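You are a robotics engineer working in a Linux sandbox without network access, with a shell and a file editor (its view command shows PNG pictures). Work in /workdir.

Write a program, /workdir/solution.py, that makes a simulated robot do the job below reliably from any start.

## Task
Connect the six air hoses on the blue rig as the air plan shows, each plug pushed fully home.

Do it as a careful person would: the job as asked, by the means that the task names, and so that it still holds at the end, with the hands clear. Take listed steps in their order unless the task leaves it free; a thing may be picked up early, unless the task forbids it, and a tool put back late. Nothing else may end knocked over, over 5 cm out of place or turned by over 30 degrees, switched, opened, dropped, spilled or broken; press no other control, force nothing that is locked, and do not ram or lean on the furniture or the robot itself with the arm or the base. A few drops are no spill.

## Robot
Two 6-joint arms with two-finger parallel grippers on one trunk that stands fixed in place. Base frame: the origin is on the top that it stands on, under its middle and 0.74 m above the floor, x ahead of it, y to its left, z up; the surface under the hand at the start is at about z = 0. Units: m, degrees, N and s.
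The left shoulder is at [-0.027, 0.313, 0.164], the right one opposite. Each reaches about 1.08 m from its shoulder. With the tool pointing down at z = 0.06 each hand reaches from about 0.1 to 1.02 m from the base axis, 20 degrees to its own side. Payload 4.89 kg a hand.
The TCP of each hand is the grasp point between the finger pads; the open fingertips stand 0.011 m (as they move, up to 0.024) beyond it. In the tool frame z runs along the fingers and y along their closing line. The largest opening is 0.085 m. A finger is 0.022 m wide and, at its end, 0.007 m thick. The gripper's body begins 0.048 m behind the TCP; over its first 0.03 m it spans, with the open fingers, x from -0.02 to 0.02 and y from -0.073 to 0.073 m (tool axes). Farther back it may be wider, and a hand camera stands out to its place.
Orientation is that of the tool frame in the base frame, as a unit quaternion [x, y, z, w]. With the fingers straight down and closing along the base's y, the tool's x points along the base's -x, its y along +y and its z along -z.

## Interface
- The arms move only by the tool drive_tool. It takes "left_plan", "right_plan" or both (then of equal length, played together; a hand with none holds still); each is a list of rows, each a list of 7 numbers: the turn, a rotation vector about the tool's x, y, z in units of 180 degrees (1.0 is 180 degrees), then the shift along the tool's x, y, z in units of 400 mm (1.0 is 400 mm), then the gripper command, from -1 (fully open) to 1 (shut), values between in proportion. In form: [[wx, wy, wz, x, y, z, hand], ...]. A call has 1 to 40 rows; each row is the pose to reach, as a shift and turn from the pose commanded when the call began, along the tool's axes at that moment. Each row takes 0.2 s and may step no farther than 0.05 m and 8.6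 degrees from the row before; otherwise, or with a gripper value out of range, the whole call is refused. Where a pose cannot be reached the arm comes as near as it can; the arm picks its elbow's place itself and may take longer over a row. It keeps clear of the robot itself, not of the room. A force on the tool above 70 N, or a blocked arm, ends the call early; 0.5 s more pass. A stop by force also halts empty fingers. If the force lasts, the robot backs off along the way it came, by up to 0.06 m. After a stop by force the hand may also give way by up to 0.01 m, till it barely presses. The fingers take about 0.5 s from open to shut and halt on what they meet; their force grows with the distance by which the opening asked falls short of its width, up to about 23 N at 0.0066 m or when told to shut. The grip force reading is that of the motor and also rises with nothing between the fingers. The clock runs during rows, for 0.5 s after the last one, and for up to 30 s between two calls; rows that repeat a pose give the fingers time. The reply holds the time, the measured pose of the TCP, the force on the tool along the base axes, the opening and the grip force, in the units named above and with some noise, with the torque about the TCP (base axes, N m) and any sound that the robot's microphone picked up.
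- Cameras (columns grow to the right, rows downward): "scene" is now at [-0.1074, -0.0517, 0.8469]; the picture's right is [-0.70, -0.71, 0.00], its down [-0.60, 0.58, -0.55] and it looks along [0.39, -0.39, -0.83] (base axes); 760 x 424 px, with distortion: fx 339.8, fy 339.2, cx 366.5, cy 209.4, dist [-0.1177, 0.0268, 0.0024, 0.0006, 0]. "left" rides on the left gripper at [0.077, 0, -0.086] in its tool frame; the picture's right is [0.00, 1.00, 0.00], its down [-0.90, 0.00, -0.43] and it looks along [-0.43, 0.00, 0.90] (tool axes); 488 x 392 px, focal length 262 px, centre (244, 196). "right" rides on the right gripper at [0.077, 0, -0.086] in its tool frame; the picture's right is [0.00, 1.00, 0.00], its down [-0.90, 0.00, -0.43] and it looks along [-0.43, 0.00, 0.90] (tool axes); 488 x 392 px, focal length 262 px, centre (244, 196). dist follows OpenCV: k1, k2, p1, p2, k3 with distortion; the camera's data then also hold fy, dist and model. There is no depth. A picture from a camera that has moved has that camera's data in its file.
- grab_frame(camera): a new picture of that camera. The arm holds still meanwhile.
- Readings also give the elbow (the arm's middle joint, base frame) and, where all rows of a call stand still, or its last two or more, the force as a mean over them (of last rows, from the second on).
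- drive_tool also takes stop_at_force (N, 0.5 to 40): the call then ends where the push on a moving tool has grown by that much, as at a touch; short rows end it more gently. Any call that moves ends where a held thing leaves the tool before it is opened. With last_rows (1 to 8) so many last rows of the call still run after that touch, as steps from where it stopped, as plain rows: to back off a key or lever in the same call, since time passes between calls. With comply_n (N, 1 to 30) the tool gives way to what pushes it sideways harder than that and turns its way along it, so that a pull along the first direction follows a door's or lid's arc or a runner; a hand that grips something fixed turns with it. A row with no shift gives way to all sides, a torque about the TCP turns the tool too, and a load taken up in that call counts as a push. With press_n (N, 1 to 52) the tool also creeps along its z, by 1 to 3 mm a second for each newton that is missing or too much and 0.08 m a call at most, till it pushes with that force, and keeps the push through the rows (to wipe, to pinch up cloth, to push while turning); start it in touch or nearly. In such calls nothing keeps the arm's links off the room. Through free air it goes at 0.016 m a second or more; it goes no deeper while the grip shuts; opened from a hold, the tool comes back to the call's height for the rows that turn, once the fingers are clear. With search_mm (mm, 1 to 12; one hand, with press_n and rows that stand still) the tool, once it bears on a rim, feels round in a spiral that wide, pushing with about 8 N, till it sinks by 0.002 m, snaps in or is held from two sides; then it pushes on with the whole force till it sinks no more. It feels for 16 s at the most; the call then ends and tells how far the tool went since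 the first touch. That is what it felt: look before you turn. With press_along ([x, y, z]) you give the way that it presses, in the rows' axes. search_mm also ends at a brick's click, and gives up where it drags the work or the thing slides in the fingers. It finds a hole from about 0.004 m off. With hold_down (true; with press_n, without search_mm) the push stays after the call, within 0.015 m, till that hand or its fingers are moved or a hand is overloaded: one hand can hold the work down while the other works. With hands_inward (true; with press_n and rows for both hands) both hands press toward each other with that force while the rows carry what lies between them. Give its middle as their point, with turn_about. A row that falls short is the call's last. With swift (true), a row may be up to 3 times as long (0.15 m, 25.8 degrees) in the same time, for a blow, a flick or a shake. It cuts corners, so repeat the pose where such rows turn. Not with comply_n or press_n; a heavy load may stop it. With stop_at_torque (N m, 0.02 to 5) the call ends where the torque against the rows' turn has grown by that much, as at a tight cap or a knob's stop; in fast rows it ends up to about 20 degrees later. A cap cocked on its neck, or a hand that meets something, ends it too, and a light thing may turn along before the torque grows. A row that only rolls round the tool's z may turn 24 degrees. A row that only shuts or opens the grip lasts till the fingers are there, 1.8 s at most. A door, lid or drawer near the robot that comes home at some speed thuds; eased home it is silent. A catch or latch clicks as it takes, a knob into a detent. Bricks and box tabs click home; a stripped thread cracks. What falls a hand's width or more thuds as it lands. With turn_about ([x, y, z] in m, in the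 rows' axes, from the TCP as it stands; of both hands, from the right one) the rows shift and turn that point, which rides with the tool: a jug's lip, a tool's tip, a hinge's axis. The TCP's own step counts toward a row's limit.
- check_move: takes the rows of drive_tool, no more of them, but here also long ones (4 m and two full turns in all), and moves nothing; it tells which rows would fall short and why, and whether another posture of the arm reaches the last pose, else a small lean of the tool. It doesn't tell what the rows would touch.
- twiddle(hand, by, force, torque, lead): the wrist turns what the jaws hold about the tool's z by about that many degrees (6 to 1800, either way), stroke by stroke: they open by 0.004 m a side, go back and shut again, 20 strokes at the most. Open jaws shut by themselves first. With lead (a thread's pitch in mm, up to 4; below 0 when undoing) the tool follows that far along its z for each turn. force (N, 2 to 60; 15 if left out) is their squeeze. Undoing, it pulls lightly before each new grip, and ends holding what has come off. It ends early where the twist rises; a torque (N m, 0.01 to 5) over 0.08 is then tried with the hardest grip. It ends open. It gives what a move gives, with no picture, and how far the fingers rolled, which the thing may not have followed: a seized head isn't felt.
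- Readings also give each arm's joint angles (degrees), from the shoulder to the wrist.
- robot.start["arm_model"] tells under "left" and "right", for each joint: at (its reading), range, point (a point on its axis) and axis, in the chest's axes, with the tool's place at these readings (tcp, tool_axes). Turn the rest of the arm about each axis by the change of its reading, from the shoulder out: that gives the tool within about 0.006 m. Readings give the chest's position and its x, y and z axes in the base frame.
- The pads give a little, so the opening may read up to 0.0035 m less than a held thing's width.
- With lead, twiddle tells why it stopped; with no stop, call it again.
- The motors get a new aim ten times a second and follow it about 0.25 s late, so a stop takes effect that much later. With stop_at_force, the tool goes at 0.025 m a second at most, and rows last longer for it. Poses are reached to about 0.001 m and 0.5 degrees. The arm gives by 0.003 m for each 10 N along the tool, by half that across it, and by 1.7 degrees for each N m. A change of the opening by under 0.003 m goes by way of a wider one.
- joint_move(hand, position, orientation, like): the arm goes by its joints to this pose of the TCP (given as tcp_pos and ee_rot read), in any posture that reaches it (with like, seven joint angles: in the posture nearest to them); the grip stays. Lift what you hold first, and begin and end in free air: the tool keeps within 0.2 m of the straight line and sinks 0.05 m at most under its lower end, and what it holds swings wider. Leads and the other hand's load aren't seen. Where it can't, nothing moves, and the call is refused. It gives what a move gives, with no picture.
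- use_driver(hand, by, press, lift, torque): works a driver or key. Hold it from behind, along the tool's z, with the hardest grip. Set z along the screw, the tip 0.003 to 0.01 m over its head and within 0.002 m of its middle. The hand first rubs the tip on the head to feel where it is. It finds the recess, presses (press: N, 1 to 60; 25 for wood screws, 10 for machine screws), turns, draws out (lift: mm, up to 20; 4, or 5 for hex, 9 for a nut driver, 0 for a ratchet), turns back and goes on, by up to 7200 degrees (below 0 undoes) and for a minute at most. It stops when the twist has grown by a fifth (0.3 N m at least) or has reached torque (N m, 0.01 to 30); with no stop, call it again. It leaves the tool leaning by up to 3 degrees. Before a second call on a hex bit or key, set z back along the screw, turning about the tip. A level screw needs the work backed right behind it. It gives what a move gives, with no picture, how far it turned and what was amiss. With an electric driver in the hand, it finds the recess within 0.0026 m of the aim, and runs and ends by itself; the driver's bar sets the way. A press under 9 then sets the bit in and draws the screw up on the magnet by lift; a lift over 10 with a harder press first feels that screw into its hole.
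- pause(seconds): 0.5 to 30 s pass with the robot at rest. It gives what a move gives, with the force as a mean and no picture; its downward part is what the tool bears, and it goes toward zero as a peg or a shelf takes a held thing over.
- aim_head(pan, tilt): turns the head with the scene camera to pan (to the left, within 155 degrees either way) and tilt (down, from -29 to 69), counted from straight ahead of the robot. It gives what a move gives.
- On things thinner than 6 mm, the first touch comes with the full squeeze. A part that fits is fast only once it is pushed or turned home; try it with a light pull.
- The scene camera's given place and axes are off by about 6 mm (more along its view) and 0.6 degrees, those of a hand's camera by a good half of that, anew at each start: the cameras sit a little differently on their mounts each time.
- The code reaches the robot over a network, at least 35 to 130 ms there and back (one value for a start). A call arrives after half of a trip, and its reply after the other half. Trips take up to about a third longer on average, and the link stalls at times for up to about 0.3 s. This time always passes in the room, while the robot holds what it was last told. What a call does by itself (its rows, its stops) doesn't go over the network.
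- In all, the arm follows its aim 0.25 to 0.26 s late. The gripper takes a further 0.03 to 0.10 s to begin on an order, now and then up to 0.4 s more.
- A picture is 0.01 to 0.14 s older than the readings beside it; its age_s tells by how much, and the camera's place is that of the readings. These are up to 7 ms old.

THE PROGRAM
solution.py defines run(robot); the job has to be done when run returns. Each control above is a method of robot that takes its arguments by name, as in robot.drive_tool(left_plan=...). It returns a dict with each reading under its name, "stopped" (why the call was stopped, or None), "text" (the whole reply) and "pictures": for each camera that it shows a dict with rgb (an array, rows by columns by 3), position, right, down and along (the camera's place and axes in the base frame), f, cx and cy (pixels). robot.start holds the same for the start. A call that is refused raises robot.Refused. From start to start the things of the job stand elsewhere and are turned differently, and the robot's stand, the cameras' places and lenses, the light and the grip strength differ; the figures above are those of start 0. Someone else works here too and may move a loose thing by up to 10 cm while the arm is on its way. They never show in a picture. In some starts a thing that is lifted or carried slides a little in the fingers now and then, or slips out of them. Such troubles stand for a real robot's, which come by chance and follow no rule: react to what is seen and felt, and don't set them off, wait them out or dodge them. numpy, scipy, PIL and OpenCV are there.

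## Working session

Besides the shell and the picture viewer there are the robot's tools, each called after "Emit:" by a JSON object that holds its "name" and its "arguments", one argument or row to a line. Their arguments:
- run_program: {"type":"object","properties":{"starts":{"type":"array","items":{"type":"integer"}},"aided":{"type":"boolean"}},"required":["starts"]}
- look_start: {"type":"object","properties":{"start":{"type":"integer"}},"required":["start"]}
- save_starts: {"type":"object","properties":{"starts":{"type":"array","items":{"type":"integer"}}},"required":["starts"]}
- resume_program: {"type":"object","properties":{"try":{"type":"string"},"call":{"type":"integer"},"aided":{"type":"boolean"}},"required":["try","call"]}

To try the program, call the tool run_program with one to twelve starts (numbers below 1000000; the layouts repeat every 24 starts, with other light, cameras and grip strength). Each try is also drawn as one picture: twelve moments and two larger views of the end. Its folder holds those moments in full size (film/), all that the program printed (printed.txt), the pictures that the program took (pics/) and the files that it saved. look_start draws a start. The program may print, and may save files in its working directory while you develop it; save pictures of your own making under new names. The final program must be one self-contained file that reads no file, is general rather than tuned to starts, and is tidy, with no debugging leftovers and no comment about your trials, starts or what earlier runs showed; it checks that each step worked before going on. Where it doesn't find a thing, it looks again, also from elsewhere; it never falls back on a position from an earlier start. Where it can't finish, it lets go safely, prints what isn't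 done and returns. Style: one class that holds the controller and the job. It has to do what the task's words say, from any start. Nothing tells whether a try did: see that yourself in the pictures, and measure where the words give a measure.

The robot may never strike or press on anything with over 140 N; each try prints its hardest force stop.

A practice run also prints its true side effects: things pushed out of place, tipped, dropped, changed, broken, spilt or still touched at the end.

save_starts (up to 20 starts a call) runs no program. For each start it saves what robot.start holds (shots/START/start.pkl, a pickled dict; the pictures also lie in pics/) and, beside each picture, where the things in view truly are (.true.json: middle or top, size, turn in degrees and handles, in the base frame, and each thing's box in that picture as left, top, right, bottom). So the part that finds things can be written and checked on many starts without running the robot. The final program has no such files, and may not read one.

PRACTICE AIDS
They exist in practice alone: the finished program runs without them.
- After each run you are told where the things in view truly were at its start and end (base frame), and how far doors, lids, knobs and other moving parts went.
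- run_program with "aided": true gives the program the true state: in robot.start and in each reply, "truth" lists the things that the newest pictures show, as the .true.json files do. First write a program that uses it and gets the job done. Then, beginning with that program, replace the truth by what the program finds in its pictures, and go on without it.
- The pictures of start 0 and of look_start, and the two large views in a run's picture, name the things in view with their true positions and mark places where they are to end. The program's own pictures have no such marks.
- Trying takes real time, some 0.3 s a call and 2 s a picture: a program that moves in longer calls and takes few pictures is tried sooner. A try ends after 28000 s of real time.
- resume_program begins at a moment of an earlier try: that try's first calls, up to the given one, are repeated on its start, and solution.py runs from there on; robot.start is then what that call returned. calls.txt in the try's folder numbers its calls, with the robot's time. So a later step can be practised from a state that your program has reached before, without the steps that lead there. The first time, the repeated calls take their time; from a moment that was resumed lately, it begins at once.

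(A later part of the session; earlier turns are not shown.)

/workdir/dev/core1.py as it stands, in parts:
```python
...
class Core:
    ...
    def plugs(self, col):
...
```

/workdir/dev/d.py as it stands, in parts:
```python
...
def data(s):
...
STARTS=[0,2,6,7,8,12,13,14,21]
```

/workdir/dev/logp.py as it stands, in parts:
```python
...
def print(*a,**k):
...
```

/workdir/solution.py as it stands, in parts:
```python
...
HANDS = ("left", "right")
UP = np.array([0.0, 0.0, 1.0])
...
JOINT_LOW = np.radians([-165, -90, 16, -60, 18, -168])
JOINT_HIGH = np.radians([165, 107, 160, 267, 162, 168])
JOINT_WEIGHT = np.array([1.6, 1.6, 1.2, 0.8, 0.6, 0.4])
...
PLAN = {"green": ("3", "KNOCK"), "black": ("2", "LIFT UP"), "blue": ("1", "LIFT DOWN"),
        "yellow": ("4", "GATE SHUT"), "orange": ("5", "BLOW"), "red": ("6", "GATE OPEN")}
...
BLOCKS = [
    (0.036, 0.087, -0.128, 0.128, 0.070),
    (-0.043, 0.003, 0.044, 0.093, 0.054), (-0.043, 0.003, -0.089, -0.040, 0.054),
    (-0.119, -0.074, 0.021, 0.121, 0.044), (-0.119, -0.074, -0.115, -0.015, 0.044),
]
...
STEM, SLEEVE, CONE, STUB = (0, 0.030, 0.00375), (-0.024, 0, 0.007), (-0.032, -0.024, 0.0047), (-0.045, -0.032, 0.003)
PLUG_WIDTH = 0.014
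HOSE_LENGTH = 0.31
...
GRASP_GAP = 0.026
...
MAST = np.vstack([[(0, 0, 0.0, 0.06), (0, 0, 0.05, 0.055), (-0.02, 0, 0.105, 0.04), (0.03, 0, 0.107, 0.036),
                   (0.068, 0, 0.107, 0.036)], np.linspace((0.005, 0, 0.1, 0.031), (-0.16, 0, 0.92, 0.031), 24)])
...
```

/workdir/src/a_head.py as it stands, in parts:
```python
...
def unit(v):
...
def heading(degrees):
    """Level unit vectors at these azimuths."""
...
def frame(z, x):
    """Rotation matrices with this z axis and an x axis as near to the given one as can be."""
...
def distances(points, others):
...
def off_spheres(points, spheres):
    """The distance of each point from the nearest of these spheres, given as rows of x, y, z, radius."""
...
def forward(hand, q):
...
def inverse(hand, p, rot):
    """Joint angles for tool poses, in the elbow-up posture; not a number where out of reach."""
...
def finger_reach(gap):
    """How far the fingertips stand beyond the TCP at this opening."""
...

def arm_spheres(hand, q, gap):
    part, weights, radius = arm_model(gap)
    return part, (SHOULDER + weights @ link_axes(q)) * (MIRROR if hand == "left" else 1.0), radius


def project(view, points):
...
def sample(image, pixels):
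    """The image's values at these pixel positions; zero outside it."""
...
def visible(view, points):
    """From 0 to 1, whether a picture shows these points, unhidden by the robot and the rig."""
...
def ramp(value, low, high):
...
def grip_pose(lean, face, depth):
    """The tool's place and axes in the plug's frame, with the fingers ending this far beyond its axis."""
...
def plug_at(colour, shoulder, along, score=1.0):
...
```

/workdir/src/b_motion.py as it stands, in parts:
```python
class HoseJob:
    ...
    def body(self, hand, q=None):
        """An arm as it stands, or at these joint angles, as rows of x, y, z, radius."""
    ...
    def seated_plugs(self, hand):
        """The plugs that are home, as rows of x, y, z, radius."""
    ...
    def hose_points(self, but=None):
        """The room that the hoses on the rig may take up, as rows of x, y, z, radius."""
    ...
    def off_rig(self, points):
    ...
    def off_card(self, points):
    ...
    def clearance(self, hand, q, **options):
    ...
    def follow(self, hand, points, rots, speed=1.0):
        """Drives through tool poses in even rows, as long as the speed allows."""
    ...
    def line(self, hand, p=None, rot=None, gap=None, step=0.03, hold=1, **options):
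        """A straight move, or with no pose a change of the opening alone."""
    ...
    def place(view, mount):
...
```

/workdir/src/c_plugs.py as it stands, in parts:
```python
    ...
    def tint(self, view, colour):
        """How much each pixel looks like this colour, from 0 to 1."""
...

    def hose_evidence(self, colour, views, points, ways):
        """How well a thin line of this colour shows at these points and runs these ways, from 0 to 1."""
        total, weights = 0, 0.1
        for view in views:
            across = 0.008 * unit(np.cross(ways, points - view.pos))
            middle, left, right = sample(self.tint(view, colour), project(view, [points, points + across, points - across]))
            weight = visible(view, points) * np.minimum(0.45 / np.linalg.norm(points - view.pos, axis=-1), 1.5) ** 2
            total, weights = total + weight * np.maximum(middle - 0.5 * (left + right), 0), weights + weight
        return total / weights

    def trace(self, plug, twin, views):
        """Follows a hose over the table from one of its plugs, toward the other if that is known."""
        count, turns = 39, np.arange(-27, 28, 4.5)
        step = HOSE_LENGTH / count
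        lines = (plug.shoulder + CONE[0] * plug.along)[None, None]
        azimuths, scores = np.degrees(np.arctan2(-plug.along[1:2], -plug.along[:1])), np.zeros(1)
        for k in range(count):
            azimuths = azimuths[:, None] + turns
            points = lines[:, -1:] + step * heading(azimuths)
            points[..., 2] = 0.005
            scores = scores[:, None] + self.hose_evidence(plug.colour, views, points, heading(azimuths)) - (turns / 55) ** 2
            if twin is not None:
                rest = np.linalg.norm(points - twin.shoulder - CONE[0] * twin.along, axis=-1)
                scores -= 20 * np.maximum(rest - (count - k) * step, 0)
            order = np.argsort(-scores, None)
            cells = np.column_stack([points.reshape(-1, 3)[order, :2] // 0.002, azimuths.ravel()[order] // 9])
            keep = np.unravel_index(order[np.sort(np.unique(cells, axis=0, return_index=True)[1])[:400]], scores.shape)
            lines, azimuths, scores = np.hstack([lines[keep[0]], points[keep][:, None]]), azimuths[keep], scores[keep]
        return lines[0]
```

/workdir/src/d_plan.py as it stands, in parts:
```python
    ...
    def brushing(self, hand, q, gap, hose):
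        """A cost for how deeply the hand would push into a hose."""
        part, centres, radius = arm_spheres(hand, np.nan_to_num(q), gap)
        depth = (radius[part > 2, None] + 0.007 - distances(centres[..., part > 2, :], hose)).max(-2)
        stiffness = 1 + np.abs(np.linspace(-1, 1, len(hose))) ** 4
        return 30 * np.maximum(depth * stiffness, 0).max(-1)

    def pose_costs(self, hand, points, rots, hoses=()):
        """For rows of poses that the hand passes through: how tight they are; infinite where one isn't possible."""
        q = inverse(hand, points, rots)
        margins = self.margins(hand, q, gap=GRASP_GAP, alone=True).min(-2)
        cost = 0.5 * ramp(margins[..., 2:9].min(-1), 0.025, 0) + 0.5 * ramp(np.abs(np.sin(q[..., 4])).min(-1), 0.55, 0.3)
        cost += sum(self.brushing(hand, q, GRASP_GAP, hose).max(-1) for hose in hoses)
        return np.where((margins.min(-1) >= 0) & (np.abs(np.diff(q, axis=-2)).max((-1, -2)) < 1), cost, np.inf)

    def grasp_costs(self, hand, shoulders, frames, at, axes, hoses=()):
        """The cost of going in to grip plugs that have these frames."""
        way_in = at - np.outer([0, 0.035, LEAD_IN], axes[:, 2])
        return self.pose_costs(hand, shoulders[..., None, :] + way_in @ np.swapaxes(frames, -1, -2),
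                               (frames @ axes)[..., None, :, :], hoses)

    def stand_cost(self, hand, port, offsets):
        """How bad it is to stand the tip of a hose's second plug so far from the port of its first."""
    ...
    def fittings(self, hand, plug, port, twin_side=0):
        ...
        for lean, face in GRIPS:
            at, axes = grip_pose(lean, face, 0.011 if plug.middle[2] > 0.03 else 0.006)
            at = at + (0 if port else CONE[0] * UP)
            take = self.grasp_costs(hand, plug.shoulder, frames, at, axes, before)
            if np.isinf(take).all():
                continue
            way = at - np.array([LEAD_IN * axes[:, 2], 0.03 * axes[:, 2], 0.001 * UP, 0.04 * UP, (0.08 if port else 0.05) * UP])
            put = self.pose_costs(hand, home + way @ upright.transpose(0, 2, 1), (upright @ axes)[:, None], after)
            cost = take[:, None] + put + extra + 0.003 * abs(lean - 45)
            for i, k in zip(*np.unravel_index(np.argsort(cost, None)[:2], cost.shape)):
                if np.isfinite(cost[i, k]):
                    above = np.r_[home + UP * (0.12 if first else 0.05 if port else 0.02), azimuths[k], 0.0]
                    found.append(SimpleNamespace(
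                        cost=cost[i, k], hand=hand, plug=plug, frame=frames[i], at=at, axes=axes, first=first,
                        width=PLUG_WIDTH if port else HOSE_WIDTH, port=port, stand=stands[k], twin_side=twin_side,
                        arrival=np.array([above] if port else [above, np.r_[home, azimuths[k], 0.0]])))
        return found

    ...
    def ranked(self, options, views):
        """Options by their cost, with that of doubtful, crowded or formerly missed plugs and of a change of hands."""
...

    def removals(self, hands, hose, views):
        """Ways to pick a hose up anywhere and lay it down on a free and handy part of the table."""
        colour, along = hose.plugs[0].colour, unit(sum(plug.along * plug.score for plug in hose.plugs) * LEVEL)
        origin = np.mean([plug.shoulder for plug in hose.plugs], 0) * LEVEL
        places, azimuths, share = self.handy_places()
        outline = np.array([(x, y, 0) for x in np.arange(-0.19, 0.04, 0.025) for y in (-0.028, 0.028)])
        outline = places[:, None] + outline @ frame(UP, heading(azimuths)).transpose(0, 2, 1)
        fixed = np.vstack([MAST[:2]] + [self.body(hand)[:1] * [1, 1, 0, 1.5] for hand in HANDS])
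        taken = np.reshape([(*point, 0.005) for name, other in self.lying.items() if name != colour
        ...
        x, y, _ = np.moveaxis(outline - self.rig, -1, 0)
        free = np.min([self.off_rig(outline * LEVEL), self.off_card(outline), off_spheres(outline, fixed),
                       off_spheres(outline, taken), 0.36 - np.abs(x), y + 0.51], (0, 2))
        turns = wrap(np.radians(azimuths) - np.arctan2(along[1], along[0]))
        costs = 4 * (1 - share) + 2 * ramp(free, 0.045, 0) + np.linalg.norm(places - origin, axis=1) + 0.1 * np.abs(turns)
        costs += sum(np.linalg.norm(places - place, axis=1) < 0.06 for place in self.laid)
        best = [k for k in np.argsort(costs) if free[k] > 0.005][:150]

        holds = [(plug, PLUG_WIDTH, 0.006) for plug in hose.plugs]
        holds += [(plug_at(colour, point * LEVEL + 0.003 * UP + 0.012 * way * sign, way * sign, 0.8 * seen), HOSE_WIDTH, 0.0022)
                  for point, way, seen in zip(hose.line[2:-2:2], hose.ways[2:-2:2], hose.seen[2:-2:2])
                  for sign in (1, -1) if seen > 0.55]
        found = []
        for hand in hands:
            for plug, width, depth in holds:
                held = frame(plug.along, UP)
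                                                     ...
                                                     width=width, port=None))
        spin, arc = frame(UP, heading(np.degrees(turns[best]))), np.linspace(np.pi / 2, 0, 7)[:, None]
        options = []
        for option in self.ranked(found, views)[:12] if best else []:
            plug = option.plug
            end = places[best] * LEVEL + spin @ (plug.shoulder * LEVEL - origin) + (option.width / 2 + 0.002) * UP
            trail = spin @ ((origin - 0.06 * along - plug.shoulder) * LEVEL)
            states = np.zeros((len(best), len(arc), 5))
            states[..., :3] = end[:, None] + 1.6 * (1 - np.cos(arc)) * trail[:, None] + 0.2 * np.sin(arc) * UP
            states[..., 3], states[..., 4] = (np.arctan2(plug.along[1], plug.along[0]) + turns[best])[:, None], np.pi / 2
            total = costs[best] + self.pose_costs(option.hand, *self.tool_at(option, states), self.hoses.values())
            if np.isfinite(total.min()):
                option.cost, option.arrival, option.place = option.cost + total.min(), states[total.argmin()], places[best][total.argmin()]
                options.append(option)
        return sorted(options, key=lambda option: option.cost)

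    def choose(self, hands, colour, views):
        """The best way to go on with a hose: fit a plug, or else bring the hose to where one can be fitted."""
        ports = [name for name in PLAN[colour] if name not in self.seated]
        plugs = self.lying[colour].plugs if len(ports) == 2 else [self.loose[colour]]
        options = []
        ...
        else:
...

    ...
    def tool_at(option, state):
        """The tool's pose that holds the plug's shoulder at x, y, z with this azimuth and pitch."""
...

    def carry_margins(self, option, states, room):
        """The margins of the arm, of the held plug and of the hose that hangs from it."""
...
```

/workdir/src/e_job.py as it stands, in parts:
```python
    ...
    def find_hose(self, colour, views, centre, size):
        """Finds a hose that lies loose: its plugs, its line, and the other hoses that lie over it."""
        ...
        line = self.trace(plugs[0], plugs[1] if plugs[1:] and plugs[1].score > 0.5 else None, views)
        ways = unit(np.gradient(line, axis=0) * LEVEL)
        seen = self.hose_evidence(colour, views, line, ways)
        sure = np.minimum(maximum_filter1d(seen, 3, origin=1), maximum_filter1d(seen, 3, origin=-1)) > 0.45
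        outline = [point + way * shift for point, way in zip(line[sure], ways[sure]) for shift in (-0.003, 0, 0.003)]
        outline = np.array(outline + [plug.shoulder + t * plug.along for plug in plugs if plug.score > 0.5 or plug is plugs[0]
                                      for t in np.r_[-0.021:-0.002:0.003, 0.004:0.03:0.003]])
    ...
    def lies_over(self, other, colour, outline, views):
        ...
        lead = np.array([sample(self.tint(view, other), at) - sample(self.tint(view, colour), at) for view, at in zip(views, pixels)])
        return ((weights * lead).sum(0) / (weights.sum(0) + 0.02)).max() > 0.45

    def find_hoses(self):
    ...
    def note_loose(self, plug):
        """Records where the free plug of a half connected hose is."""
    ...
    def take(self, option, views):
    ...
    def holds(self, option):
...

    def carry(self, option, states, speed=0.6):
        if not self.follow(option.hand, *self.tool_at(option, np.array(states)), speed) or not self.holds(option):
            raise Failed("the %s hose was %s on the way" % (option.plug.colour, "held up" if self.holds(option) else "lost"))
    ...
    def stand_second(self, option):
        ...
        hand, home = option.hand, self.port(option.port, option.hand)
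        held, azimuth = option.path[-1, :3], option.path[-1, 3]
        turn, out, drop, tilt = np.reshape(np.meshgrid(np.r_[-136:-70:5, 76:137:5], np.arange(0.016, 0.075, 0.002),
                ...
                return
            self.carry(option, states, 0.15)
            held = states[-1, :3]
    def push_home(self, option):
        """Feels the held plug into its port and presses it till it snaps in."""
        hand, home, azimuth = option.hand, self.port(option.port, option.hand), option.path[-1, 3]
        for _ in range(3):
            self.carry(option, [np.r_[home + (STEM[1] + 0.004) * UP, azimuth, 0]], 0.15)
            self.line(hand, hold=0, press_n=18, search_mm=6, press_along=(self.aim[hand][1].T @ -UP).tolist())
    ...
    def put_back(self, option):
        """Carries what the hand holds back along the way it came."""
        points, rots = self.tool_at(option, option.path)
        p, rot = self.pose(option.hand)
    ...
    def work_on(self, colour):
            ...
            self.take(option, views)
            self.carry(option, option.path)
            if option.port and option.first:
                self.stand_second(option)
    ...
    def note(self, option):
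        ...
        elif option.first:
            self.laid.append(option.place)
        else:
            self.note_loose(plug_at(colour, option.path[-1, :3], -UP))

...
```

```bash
    lean=np.degrees(np.arcsin(o.axes[2,2])); return '%s %s az%.0f lean%.0f f%+.0f c%.2f'%(o.hand[0],o.port or 'MOVE w%.0f to %s'%(o.width*1000,o.arrival[-1,:2].round(2)),np.degrees(o.arrival[-1,3]),lean,np.sign(o.axes[2,0]),o.cost)+(' st%.0f'%np.degrees(np.arctan2(o.stand[1],o.stand[0])) if o.first and o.port else ' from%.0f'%(np.degrees(np.arctan2(o.frame[1,0],o.frame[0,0]))%360))
for s in (list(map(int,sys.argv[1:])) or STARTS):
    j,views=data(s); print('start',s,j.rig)
    for c in PLAN: j.find_hose(c,views,j.rig+(-0.04,0.04,0),(0.36,0.57))
    for c,ports in PLAN.items():
        t=time.time(); o=j.choose(HANDS,c,views) if c in j.lying else None
        line='  %-6s %s '%(c,c in j.lying and j.lying[c].under)+(show(o) if o else 'NONE')+' %.1fs'%(time.time()-t)
        port,stand=(o.port,o.stand) if o and o.port else (ports[0],np.array([-0.022,0,0]))
        if o: j.working=o.hand
        P=j.lying.pop(c,None); j.note(SimpleNamespace(plug=SimpleNamespace(colour=c),port=port,first=True,stand=stand))
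        t=time.time(); o=j.choose(HANDS,c,[])
        print(line+' | '+(show(o) if o else 'NONE')+' %.1fs'%(time.time()-t),flush=True)
        if o: j.working=o.hand
        j.note(SimpleNamespace(plug=SimpleNamespace(colour=c),port=[p for p in ports if p!=port][0],first=False))
E
export OMP_NUM_THREADS=1 OPENBLAS_NUM_THREADS=1; (timeout 550 python3 dev/q1.py 8 13 0 > tmp/a.txt 2>&1 &  timeout 550 python3 dev/q1.py 12 14 7 > tmp/b.txt 2>&1; wait); cat tmp/a.txt tmp/b.txt
```

```text
start 8 [ 0.3036 -0.0105  0.    ]
  green  ['black', 'yellow'] l 3 az230 lean62 f+1 c0.82 st130 0.8s | l KNOCK az230 lean48 f+1 c0.02 from220 0.9s
  black  ['yellow'] l 2 az90 lean30 f-1 c1.21 st-150 6.0s | l LIFT UP az250 lean48 f+1 c0.39 from257 1.5s
  blue   ['yellow'] l 1 az80 lean10 f-1 c1.55 st-160 6.1s | l LIFT DOWN az160 lean62 f+1 c0.60 from110 2.1s
  yellow [] l MOVE w6 to [ 0.3  -0.34] az-91 lean0 f+1 c-0.42 from0 20.8s | l GATE SHUT az310 lean40 f-1 c0.35 from284 1.3s
  orange ['yellow'] r 5 az260 lean30 f-1 c1.37 st150 14.6s | l BLOW az280 lean40 f-1 c0.38 from254 1.1s
  red    ['yellow', 'orange'] r 6 az190 lean30 f-1 c2.86 st90 5.6s | r GATE OPEN az100 lean62 f+1 c1.83 from74 3.0s
start 13 [ 0.2544 -0.0601  0.    ]
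  green  ['yellow'] NONE 26.9s | l KNOCK az80 lean48 f+1 c0.16 from90 0.7s
  black  ['yellow'] l MOVE w14 to [0.27 0.42] az-169 lean25 f+1 c1.75 from0 20.9s | l LIFT UP az60 lean40 f-1 c0.37 from76 1.4s
  blue   ['yellow'] r 1 az90 lean30 f-1 c1.24 st-150 8.2s | r LIFT DOWN az300 lean62 f+1 c1.33 from241 1.9s
  yellow [] r 4 az180 lean40 f-1 c1.22 st-90 44.9s | r GATE SHUT az170 lean30 f-1 c0.53 from166 1.5s
  orange ['yellow'] r MOVE w14 to [0.25 0.48] az-221 lean25 f+1 c1.53 from0 6.9s | r BLOW az300 lean30 f-1 c0.68 from299 1.2s
  red    ['yellow', 'orange'] r MOVE w6 to [0.28 0.18] az105 lean0 f-1 c-0.42 from0 8.2s | r GATE OPEN az100 lean62 f+1 c2.23 from133 1.4s
start 0 [ 0.3541 -0.5597  0.    ]
  green  ['yellow'] r 3 az220 lean48 f+1 c0.62 st120 2.1s | r KNOCK az70 lean48 f+1 c0.08 from59 0.6s
  black  ['yellow'] l 2 az90 lean30 f-1 c0.94 st-150 5.7s | r LIFT UP az290 lean20 f-1 c0.65 from257 1.2s
  blue   ['black', 'yellow', 'orange'] r 1 az120 lean30 f-1 c2.68 st-140 5.6s | r LIFT DOWN az290 lean20 f-1 c0.79 from251 1.3s
  yellow ['black'] r 4 az240 lean48 f+1 c0.56 st140 2.1s | r GATE SHUT az230 lean48 f+1 c0.01 from230 0.8s
  orange ['blue', 'yellow'] r 5 az240 lean40 f-1 c0.44 st140 1.8s | r BLOW az270 lean20 f-1 c0.14 from244 0.8s
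  red    ['yellow', 'orange'] r 6 az240 lean48 f+1 c0.33 st140 4.6s | r GATE OPEN az220 lean48 f+1 c0.75 from244 1.7s
start 12 [ 0.2033 -0.0094  0.    ]
  green  ['yellow'] l 3 az260 lean30 f-1 c1.15 st150 3.8s | l KNOCK az60 lean40 f-1 c0.02 from60 0.7s
  black  ['yellow'] l 2 az80 lean20 f-1 c1.94 st-160 4.9s | l LIFT UP az150 lean62 f+1 c0.99 from139 1.3s
  blue   ['yellow', 'orange'] l MOVE w6 to [0.29 0.49] az-176 lean25 f-1 c0.32 from0 23.4s | l MOVE w6 to [0.25 0.09] az60 lean30 f-1 c2.62 from61 2.1s
  yellow ['black'] NONE 2.1s | l GATE SHUT az340 lean40 f-1 c0.86 from284 0.9s
  orange ['yellow'] l MOVE w14 to [0.3  0.58] az154 lean0 f-1 c-0.18 from0 13.2s | l BLOW az300 lean40 f-1 c0.36 from284 1.0s
  red    ['yellow'] l MOVE w14 to [0.22 0.5 ] az-183 lean25 f+1 c-0.53 from0 7.4s | l MOVE w6 to [ 0.25 -0.12] az310 lean40 f-1 c3.03 from299 2.6s
start 14 [ 0.3545 -0.4597  0.    ]
  green  ['yellow'] r 3 az230 lean10 f-1 c0.47 st130 4.1s | r KNOCK az70 lean48 f+1 c0.05 from54 0.6s
  black  ['yellow'] NONE 12.0s | r LIFT UP az100 lean48 f+1 c0.17 from90 1.2s
  blue   ['yellow'] r 1 az120 lean48 f+1 c0.55 st-140 2.6s | r LIFT DOWN az310 lean20 f-1 c1.03 from251 1.9s
  yellow [] r 4 az240 lean10 f-1 c0.56 st140 1.2s | r GATE SHUT az250 lean48 f+1 c0.09 from244 0.7s
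  orange [] r 5 az240 lean30 f-1 c0.44 st140 2.1s | r BLOW az260 lean20 f-1 c0.13 from244 1.1s
  red    ['yellow', 'orange'] r 6 az240 lean20 f-1 c0.44 st140 8.5s | r GATE OPEN az280 lean40 f-1 c1.15 from244 1.5s
start 7 [ 0.3538 -0.5611  0.    ]
  green  ['yellow', 'red'] r 3 az220 lean48 f+1 c0.73 st120 2.3s | r KNOCK az70 lean48 f+1 c0.08 from59 0.6s
  black  ['yellow'] l 2 az90 lean20 f-1 c1.27 st-150 6.4s | r LIFT UP az290 lean20 f-1 c0.63 from257 1.1s
  blue   ['yellow'] r 1 az120 lean48 f+1 c0.68 st-140 2.6s | r LIFT DOWN az290 lean20 f-1 c0.79 from251 1.3s
  yellow [] r 4 az240 lean30 f-1 c0.52 st140 1.9s | r GATE SHUT az230 lean48 f+1 c0.01 from230 0.8s
  orange ['yellow'] r 5 az240 lean30 f-1 c0.62 st140 2.3s | r BLOW az270 lean20 f-1 c0.14 from244 0.8s
  red    ['green'] r 6 az240 lean48 f+1 c1.49 st140 5.6s | r GATE OPEN az220 lean48 f+1 c0.75 from244 1.8s
```

```bash
cd /workdir; python3 - <<'E'
s=open('src/e_job.py').read()
s=s.replace("origin=-1)) > 0.45\n","origin=-1)) > 0.45\n        sure &= distances(line, np.array([plug.shoulder + CONE[0] * plug.along for plug in plugs])).min(-1) > 0.009\n")
open('src/e_job.py','w').write(s)
E
cat > dev/q3.py <<'E'
exec(open('dev/d.py').read())
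def lo(self, other, colour, outline, views):
    weights = np.array([visible(view, outline) * unit(view.pos - outline)[:, 2] ** 8 for view in views])
    pixels = [project(view, outline) for view in views]
    lead = np.array([sample(self.tint(view, other), at) - sample(self.tint(view, colour), at) for view, at in zip(views, pixels)])
    v=(weights * lead).sum(0) / (weights.sum(0) + 0.02)
    if v.max()>0.3: OUT.append('%s<%s %.2f@%d/%d'%(colour,other,v.max(),v.argmax(),len(v)))
    return v.max()>0.45
HoseJob.lies_over=lo
for s in STARTS:
    j,views=data(s); OUT=[]; views=[v for v in views if v.kind=='survey']
    for c in PLAN: j.find_hose(c,views,j.rig+(-0.04,0.04,0),(0.36,0.57))
    print(s,OUT)
E
cat > dev/q4.py <<'E'
exec(open('dev/d.py').read())
names='table rig mast arm wall shelf card own own2 ref seated'.split()
_r=HoseJob.route
def route(s,a,b,sc,m,turns=600):
    t=time.time(); r=_r(s,a,b,sc,m,turns); M=m(np.array([a,b])); print('      route',a.round(2),b.round(2),r is not None,'%.1fs'%(time.time()-t),[{k:round(float(x),3) for k,x in enumerate(row) if x<0} for row in M]); return r
HoseJob.route=route
_p=HoseJob.plan_carry
def pc(s,o):
    print('   plan',o.hand,o.port,o.width,o.plug.shoulder.round(3),'lean %.0f'%np.degrees(np.arcsin(o.axes[2,2])),np.sign(o.axes[2,0]),'cost %.2f'%o.cost); return _p(s,o)
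HoseJob.plan_carry=pc
for s,c in ((13,'green'),(14,'black')):
    j,views=data(s); print('start',s,j.rig)
    for k in PLAN: j.find_hose(k,views,j.rig+(-0.04,0.04,0),(0.36,0.57))
    print(j.lying[c].seen.round(1)); j.choose(HANDS,c,views)
E
export OMP_NUM_THREADS=1 OPENBLAS_NUM_THREADS=1; (python3 dev/q3.py > tmp/a.txt 2>&1 & python3 dev/q4.py > tmp/b.txt 2>&1; wait); cat tmp/a.txt; cut -c1-220 tmp/b.txt | head -70
```

```text
0 ['blue<yellow 0.99@133/140', 'blue<orange 0.98@14/140', 'blue<red 0.48@13/140', 'yellow<black 0.50@128/146', 'orange<blue 0.90@47/143']
2 ['green<black 0.46@124/143', 'blue<black 0.40@45/146', 'red<black 0.98@135/143']
6 ['orange<black 0.68@145/146', 'orange<blue 0.89@141/146']
7 ['green<black 0.32@128/146', 'green<orange 0.32@98/146', 'green<red 0.94@97/146', 'red<green 0.79@43/146', 'red<black 0.43@128/146', 'red<orange 0.35@45/146']
8 ['green<black 0.65@127/146', 'orange<black 0.41@79/130']
12 ['blue<orange 0.98@53/143']
13 []
14 []
21 ['green<black 0.32@142/143', 'yellow<black 0.47@128/131', 'red<black 0.32@144/146']
start 13 [ 0.2544 -0.0601  0.    ]
[0.  0.  0.6 0.6 0.5 0.4 0.4 0.4 0.5 0.4 0.  0.  0.  0.  0.  0.  0.3 0.5 0.4 0.4 0.4 0.4 0.5 0.5 0.5 0.5 0.5 0.5 0.4 0.4 0.4 0.5 0.5 0.5 0.6 0.6 0.6 0.6 0.6 0.6]
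   plan left None 0.006 [0.065 0.238 0.003] lean 25 -1.0 cost 0.42
      route [0.07 0.17 0.21 3.07 1.57] [0.31 0.44 0.2  3.18 1.57] False 2.2s [{16: -0.004}, {16: -0.01}]
      route [0.07 0.17 0.21 3.07 1.57] [ 0.31  0.44  0.2  -3.1   1.57] False 2.2s [{16: -0.004}, {16: -0.01}]
      route [0.07 0.17 0.21 3.07 1.57] [0.31 0.44 0.2  3.18 1.57] False 1.7s [{16: -0.004}, {16: -0.01}]
      route [0.07 0.17 0.21 3.07 1.57] [ 0.31  0.44  0.2  -3.1   1.57] False 1.6s [{16: -0.004}, {16: -0.01}]
      route [0.07 0.17 0.21 3.07 1.57] [0.31 0.44 0.2  3.18 1.57] False 1.6s [{16: -0.004, 17: -0.004}, {16: -0.01, 17: -0.01}]
      route [0.07 0.17 0.21 3.07 1.57] [ 0.31  0.44  0.2  -3.1   1.57] False 1.6s [{16: -0.004, 17: -0.004}, {16: -0.01, 17: -0.01}]
start 14 [ 0.3545 -0.4597  0.    ]
[0.  0.  0.4 0.4 0.4 0.3 0.3 0.3 0.7 0.6 0.6 0.6 0.  0.  0.  0.5 0.4 0.1 0.  0.  0.  0.  0.  0.  0.  0.  0.  0.  0.  0.  0.  0.  0.  0.  0.  0.7 0.  0.  0.  0. ]
```

```bash
cd /workdir; python3 - <<'E'
s=open('src/c_plugs.py').read()
a=s.index("    def hose_evidence(")
s=s[:a]+'''    def hose_evidence(self, colour, views, points, ways):
        """How well a thin line of this colour shows at these points and runs these ways, from 0 to 1."""
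        total, weights = 0, 0.05
        for view in views:
            across = 0.008 * unit(np.cross(ways, points - view.pos))
            middle, left, right = sample(self.tint(view, colour), project(view, [points, points + across, points - across]))
            weight = visible(view, points) * np.minimum(0.45 / np.linalg.norm(points - view.pos, axis=-1), 1.2) ** 2
            total, weights = total + weight * np.sqrt(np.maximum(middle - 0.5 * (left + right), 0)), weights + weight
        return (total / weights) ** 2

    def trace(self, plug, twin, views):
        """Follows a hose through the pictures from one of its plugs, toward the other if that is known."""
        count = 39
        step = HOSE_LENGTH / count
        bends = np.array([(0, 0, 1)] + [UP + np.tan(bend) * way for bend, number in ((0.12, 4), (0.26, 8), (0.45, 12))
                                        for way in heading(np.arange(number) * 360 / number)])
        views = sorted(views, key=lambda view: -visible(view, plug.shoulder - np.outer([0, 0.08, 0.16], plug.along)).sum()
                       / np.linalg.norm(view.pos - plug.shoulder))[:3]
        lines, ways, scores = (plug.shoulder + CONE[0] * plug.along)[None, None], -plug.along[None], np.zeros(1)
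        for k in range(count):
            ways = unit(bends) @ frame(ways, UP + [1e-3, 0, 0]).transpose(0, 2, 1)
            points = lines[:, -1:] + step * ways
            points[..., 2] = np.maximum(points[..., 2], HOSE_WIDTH / 2)
            ways = unit(points - lines[:, -1:])
            scores = scores[:, None] + self.hose_evidence(plug.colour, views, points, ways)
            scores -= (bends[:, :2] ** 2).sum(-1) + 0.12 * ramp(points[..., 2], 0.003, 0.012)
            if twin is not None:
                rest = np.linalg.norm(points - twin.shoulder - CONE[0] * twin.along, axis=-1)
                scores -= 20 * np.maximum(rest - (count - k) * step, 0)
            order = np.argsort(-scores, None)[:2500]
            cells = np.hstack([points.reshape(-1, 3)[order] // 0.003, ways.reshape(-1, 3)[order] // 0.25]) @ 31.0 ** np.arange(6)
            keep = np.unravel_index(order[np.sort(np.unique(cells, return_index=True)[1])[:400]], scores.shape)
            lines, ways, scores = np.hstack([lines[keep[0]], points[keep][:, None]]), ways[keep], scores[keep]
        return lines[0]
'''
open('src/c_plugs.py','w').write(s)

s=open('src/e_job.py').read()
s=s.replace("ways = unit(np.gradient(line, axis=0) * LEVEL)","ways = unit(np.gradient(line, axis=0))")
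s=s.replace(".max() > 0.45\n",".max() > 0.7\n")
s=s.replace('''    def carry(self, option, states, speed=0.6):
        if not self.follow(option.hand, *self.tool_at(option, np.array(states)), speed) or not self.holds(option):''','''    def carry(self, option, poses, speed):
        if not self.follow(option.hand, *poses, speed) or not self.holds(option):''')
s=s.replace("held, azimuth = option.path[-1, :3], option.path[-1, 3]","held, azimuth = option.arrival[-1, :3], option.arrival[-1, 3]")
s=s.replace("self.carry(option, states, 0.15)","self.carry(option, self.tool_at(option, states), 0.15)")
s=s.replace("option.hand), option.path[-1, 3]","option.hand), option.arrival[-1, 3]")
s=s.replace("self.carry(option, [np.r_[home + (STEM[1] + 0.004) * UP, azimuth, 0]], 0.15)","self.carry(option, self.tool_at(option, np.r_[home + (STEM[1] + 0.004) * UP, azimuth, 0][None]), 0.15)")
s=s.replace("points, rots = self.tool_at(option, option.path)","points, rots = forward(option.hand, option.path)")
s=s.replace("            self.carry(option, option.path)\n","""            poses = zip(forward(hand, option.path), self.tool_at(option, option.arrival))
            self.carry(option, [np.vstack(part) for part in poses], 0.6)
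""")
s=s.replace("self.note_loose(plug_at(colour, option.path[-1, :3], -UP))","self.note_loose(plug_at(colour, option.arrival[-1, :3], -UP))")
s=s.replace("            self.laid.append(option.place)\n","""            self.laid.append(option.place.shoulder)
            self.lying[colour] = SimpleNamespace(plugs=[option.place], line=[], ways=[], seen=[], under=[],
                                                 outline=option.place.shoulder - np.outer([0, 0.08, 0.16], option.place.along))
""")
open('src/e_job.py','w').write(s)

s=open('src/d_plan.py').read()
a=s.index("    def pose_costs("); b=s.index("    def grasp_costs(")
s=s[:a]+'''    def pose_costs(self, hand, points, rots, hoses=()):
        """For rows of poses that the hand passes through: how tight they are; infinite where one isn't possible."""
        q = inverse(hand, points, rots)
        fingertips = points[..., 2] + finger_reach(GRASP_GAP) * rots[..., 2, 2] - 0.012 * np.abs(rots[..., 2, 1])
        usable = ((q >= JOINT_LOW) & (q <= JOINT_HIGH)).all((-1, -2)) & (np.abs(np.diff(q, axis=-2)).max((-1, -2)) < 1)
        usable &= ((fingertips > 0) & (rots[..., 2, 2] < 0.1)).all(-1)
        q, out = q[usable], np.full(usable.shape, np.inf)
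        margins = self.margins(hand, q, gap=GRASP_GAP, alone=True).min(-2)
        cost = 0.5 * ramp(margins[..., 2:9].min(-1), 0.025, 0) + 0.5 * ramp(np.abs(np.sin(q[..., 4])).min(-1), 0.55, 0.3)
        free = margins.min(-1) >= 0
        cost[free] += sum(self.brushing(hand, q[free], GRASP_GAP, hose).max(-1) for hose in hoses)
        out[usable] = np.where(free, cost, np.inf)
        return out

'''+s[b:]
s=s.replace("arm_spheres(hand, np.nan_to_num(q), gap)","arm_spheres(hand, q, gap)")
s=s.replace('''            cost = take[:, None] + put + extra + 0.003 * abs(lean - 45)
''','''            travel = np.abs(inverse(hand, plug.shoulder + frames @ at, frames @ axes)[:, None]
                            - inverse(hand, home + upright @ at, upright @ axes)).max(-1)
            cost = take[:, None] + put + extra + 0.003 * abs(lean - 45) + np.nan_to_num(travel) ** 2 * (0.01 if first else 0.05)
''')
a=s.index("        holds = [(plug, PLUG_WIDTH, 0.006)"); b=s.index("    def choose(")
s=s[:a]+'''        spin, arc = frame(UP, heading(np.degrees(turns[best]))), np.linspace(np.pi / 2, 0, 7)[:, None]
        options = []
        for option in self.ranked([option for hand in hands for option in self.holds_on(hand, hose)], views)[:14] if best else []:
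            plug = option.plug
            end = places[best] * LEVEL + spin @ (plug.shoulder * LEVEL - origin) + max(option.width / 2, option.depth) * UP
            trail = spin @ ((origin - 0.06 * along - plug.shoulder) * LEVEL)
            states = np.zeros((len(best), len(arc), 5))
            states[..., :3] = end[:, None] + 1.6 * (1 - np.cos(arc)) * trail[:, None] + (0.002 + 0.2 * np.sin(arc)) * UP
            states[..., 3], states[..., 4] = (np.arctan2(plug.along[1], plug.along[0]) + turns[best])[:, None], np.pi / 2
            total = costs[best] + self.pose_costs(option.hand, *self.tool_at(option, states), self.hoses.values())
            k = total.argmin()
            if np.isfinite(total[k]):
                option.cost, option.arrival = option.cost + total[k], states[k]
                option.place = plug_at(colour, places[best[k]], heading(azimuths[best[k]]))
                options.append(option)
        return sorted(options, key=lambda option: option.cost)

'''+s[b:]
s=s.replace('''    def removals(''','''    def holds_on(self, hand, hose):
        """Ways to pick a hose up, by a plug or anywhere along its length."""
        spots = [(plug, PLUG_WIDTH) for plug in hose.plugs]
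        for point, way, seen in zip(hose.line[2:-2:2], hose.ways[2:-2:2], hose.seen[2:-2:2]):
            if point[2] < 0.009:
                point, way = point * LEVEL + HOSE_WIDTH / 2 * UP, unit(way * LEVEL)
            spots += [(plug_at(hose.plugs[0].colour, point + 0.012 * along, along, 0.8 * seen), HOSE_WIDTH)
                      for along in (way, -way) if seen > 0.4]
        found = []
        for plug, width in spots:
            frames = frame(plug.along, UP + [1e-3, 0, 0]) @ frame(UP, heading(np.arange(0, 360, 12)))
            for lean, face in ((0, 1), (25, 1), (25, -1), (48, 1)):
                depth = min(plug.middle[2] - 0.0008, 0.009) - 0.0035 * (width == PLUG_WIDTH and lean == 0)
                at, axes = grip_pose(lean, face, depth)
                cost = self.grasp_costs(hand, plug.shoulder, frames, at, axes, self.hoses.values()) - frames[:, 2, 0] + 1
                if np.isfinite(cost.min()):
                    found.append(SimpleNamespace(cost=cost.min(), hand=hand, plug=plug, frame=frames[cost.argmin()], at=at,
                                                 axes=axes, first=True, width=width, depth=depth, port=None))
        return found

    def removals(''')
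a=s.index("    def carry_margins(")
s=s[:a]+'''    def carry_margins(self, option, q, room):
        """The margins of the arm, of the held plug and of the hose that hangs from it."""
        hand, colour = option.hand, option.plug.colour
        p, rot = forward(hand, q)
        axes = rot @ option.axes.T
        shoulder, along = p - axes @ option.at, axes[..., 2]
        load = shoulder[:, None] + along[:, None] * np.array([-0.01, 0.012, 0.028])[:, None]
        if option.first:
            drop = 0.08 + 0.11 * ramp(along[:, 2], -0.95, -0.3)
            load = np.concatenate([load, shoulder[:, None] - UP * drop[:, None, None] * np.linspace(0.3, 1, 4)[:, None]], 1)
            width, slack, lowest = 0.025, 0.1 * (0.2 - rot[:, 2, 2]), 0.35
        else:
            width, lowest = 0.008, -0.75
            slack = 0.215 - np.linalg.norm(shoulder - self.hoses[colour][0] - CONE[0] * UP, axis=1)
        fixed = np.vstack([self.seated_plugs(hand), MAST, self.body(hand)[:4], self.body(HANDS[hand == "left"])[:4]])
        solid = np.min([self.off_rig(load), self.off_card(load), load[..., 2], off_spheres(load, fixed)], 0)
        soft = off_spheres(load, self.hose_points(colour)) if room else solid
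        return np.column_stack([self.margins(hand, q, gap=PLUG_WIDTH, room=room, alone=True, but=colour), solid.min(-1) - width,
                                soft.min(-1) - width, slack, 0.1 * (max(lowest, option.plug.along[2] + 0.1) - along[:, 2])])

    def plan_carry(self, option):
        """Finds the way from the plug's place to where it is to go, and says whether there is one."""
        hand, plug = option.hand, option.plug
        p, rot = plug.shoulder + option.frame @ option.at, option.frame @ option.axes
        outward = unit((p - self.body(hand)[0, :3]) * LEVEL)
        if option.first:
            lifts = [rise * UP + out * outward for rise in (0.3, 0.21, 0.12, 0.04) for out in (0, 0.07)]
            lifts = lifts[0 if self.lying[plug.colour].under else 2:]
        else:
            clear = max(BLOCKS[0][4] + STEM[1] - plug.shoulder[2], 0)
            lifts = np.outer([clear + 0.014, clear + 0.005, 0.01], UP)
        for shift in lifts:
            lift = inverse(hand, p + np.linspace(0.008 * UP, shift, 20), rot[None])
            if self.clearance(hand, lift, gap=PLUG_WIDTH, alone=True).min() > -0.002 and np.abs(np.diff(lift, axis=0)).max() < 0.5:
                break
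        else:
            return False
        goal = inverse(hand, *self.tool_at(option, option.arrival[0]))
        for room in (0.012, 0.002, 0.0):
            steps = self.route(lift[-1], goal, JOINT_WEIGHT, lambda q: self.carry_margins(option, q, room), 250)
            if steps is not None:
                option.path = np.vstack([lift, steps])
                return True
        return False
'''
open('src/d_plan.py','w').write(s)
E
export OMP_NUM_THREADS=1 OPENBLAS_NUM_THREADS=1; (timeout 550 python3 dev/q1.py 8 13 0 > tmp/a.txt 2>&1 &  timeout 550 python3 dev/q1.py 12 14 7 > tmp/b.txt 2>&1; wait); cat tmp/a.txt tmp/b.txt
```

```text
start 8 [ 0.3036 -0.0105  0.    ]
  green  [] l 3 az230 lean62 f+1 c0.85 st130 1.8s | l KNOCK az230 lean48 f+1 c0.03 from220 2.4s
  black  [] l 2 az90 lean30 f-1 c1.40 st-150 6.1s | l LIFT UP az250 lean48 f+1 c0.40 from257 1.9s
  blue   [] l 1 az80 lean10 f-1 c1.61 st-160 3.2s | l LIFT DOWN az160 lean62 f+1 c0.71 from110 3.5s
  yellow [] l MOVE w6 to [ 0.31 -0.32] az263 lean0 f+1 c-0.42 from88 31.0s | l GATE SHUT az310 lean40 f-1 c0.37 from284 1.3s
  orange [] r 5 az260 lean30 f-1 c1.56 st150 19.5s | l BLOW az280 lean40 f-1 c0.39 from254 2.6s
  red    [] r 6 az190 lean30 f-1 c2.92 st90 4.1s | r GATE OPEN az100 lean62 f+1 c1.85 from74 6.1s
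start 13 [ 0.2544 -0.0601  0.    ]
  green  [] l MOVE w6 to [0.4  0.47] az131 lean25 f+1 c0.08 from34 16.3s | l KNOCK az80 lean48 f+1 c0.03 from90 1.4s
  black  [] l MOVE w14 to [0.34 0.51] az141 lean0 f+1 c2.53 from66 5.7s | l LIFT UP az60 lean40 f-1 c0.39 from76 1.6s
  blue   [] r 1 az90 lean30 f-1 c1.33 st-150 2.5s | r LIFT DOWN az300 lean62 f+1 c1.40 from241 3.0s
  yellow [] r 4 az190 lean30 f-1 c1.27 st-90 3.3s | r GATE SHUT az170 lean30 f-1 c0.57 from166 1.8s
  orange [] r MOVE w14 to [0.25 0.48] az-221 lean25 f+1 c1.53 from301 3.9s | r BLOW az300 lean30 f-1 c0.68 from299 1.0s
  red    [] l MOVE w6 to [0.24 0.23] az91 lean25 f+1 c-0.34 from62 10.6s | r GATE OPEN az100 lean62 f+1 c2.40 from133 2.5s
start 0 [ 0.3541 -0.5597  0.    ]
  green  [] r 3 az220 lean48 f+1 c0.67 st120 2.1s | r KNOCK az70 lean48 f+1 c0.09 from59 0.6s
  black  [] l 2 az90 lean30 f-1 c1.20 st-150 1.6s | r LIFT UP az290 lean20 f-1 c0.66 from257 1.5s
  blue   ['yellow'] r 1 az120 lean30 f-1 c2.87 st-140 2.4s | r LIFT DOWN az290 lean20 f-1 c0.81 from251 1.4s
  yellow [] r 4 az240 lean48 f+1 c0.58 st140 2.5s | r GATE SHUT az230 lean48 f+1 c0.02 from230 0.7s
  orange [] r 5 az240 lean40 f-1 c0.48 st140 1.7s | r BLOW az260 lean20 f-1 c0.15 from244 0.7s
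  red    [] r 6 az240 lean48 f+1 c0.37 st140 3.9s | r GATE OPEN az220 lean48 f+1 c0.76 from244 1.3s
start 12 [ 0.2033 -0.0094  0.    ]
  green  [] l 3 az260 lean30 f-1 c1.23 st150 0.9s | l KNOCK az60 lean40 f-1 c0.03 from60 1.3s
  black  [] l 2 az80 lean20 f-1 c2.06 st-160 4.5s | l LIFT UP az150 lean62 f+1 c1.00 from139 2.3s
  blue   ['orange'] l MOVE w6 to [0.29 0.49] az-175 lean25 f-1 c0.33 from278 30.3s | l MOVE w6 to [0.25 0.09] az60 lean30 f-1 c2.63 from61 2.0s
  yellow [] NONE 3.6s | l GATE SHUT az340 lean40 f-1 c0.90 from284 2.0s
  orange [] l MOVE w6 to [0.32 0.55] az179 lean0 f+1 c0.09 from74 9.9s | l BLOW az300 lean40 f-1 c0.36 from284 1.1s
  red    [] l MOVE w14 to [0.22 0.5 ] az-183 lean25 f+1 c-0.54 from274 10.0s | l MOVE w6 to [ 0.25 -0.12] az310 lean40 f-1 c3.04 from299 2.4s
start 14 [ 0.3545 -0.4597  0.    ]
  green  [] r 3 az230 lean10 f-1 c0.57 st130 2.8s | r KNOCK az60 lean48 f+1 c0.06 from54 0.7s
  black  [] l MOVE w14 to [ 0.14 -0.2 ] az239 lean0 f+1 c-0.06 from55 19.0s | l LIFT UP az100 lean48 f+1 c0.18 from90 1.4s
  blue   [] r 1 az120 lean48 f+1 c0.75 st-140 2.1s | r LIFT DOWN az310 lean20 f-1 c1.06 from251 1.5s
  yellow [] r 4 az240 lean10 f-1 c0.62 st140 1.2s | r GATE SHUT az250 lean48 f+1 c0.09 from244 0.5s
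  orange [] r 5 az240 lean30 f-1 c0.47 st140 1.6s | r BLOW az260 lean20 f-1 c0.14 from244 0.5s
  red    [] r 6 az240 lean20 f-1 c0.52 st140 3.6s | r GATE OPEN az280 lean40 f-1 c1.16 from244 1.3s
start 7 [ 0.3538 -0.5611  0.    ]
  green  ['red'] r 3 az220 lean48 f+1 c0.79 st120 2.6s | r KNOCK az70 lean48 f+1 c0.09 from59 1.0s
  black  [] l 2 az90 lean20 f-1 c1.51 st-150 5.3s | r LIFT UP az290 lean20 f-1 c0.65 from257 2.0s
  blue   [] r 1 az120 lean48 f+1 c0.73 st-140 3.9s | r LIFT DOWN az290 lean20 f-1 c0.82 from251 1.9s
  yellow [] r 4 az240 lean30 f-1 c0.55 st140 2.6s | r GATE SHUT az230 lean48 f+1 c0.02 from230 0.9s
  orange [] r 5 az240 lean30 f-1 c0.65 st140 4.1s | r BLOW az270 lean20 f-1 c0.15 from244 1.2s
  red    [] r 6 az240 lean48 f+1 c1.54 st140 3.6s | r GATE OPEN az220 lean48 f+1 c0.76 from244 1.4s
```

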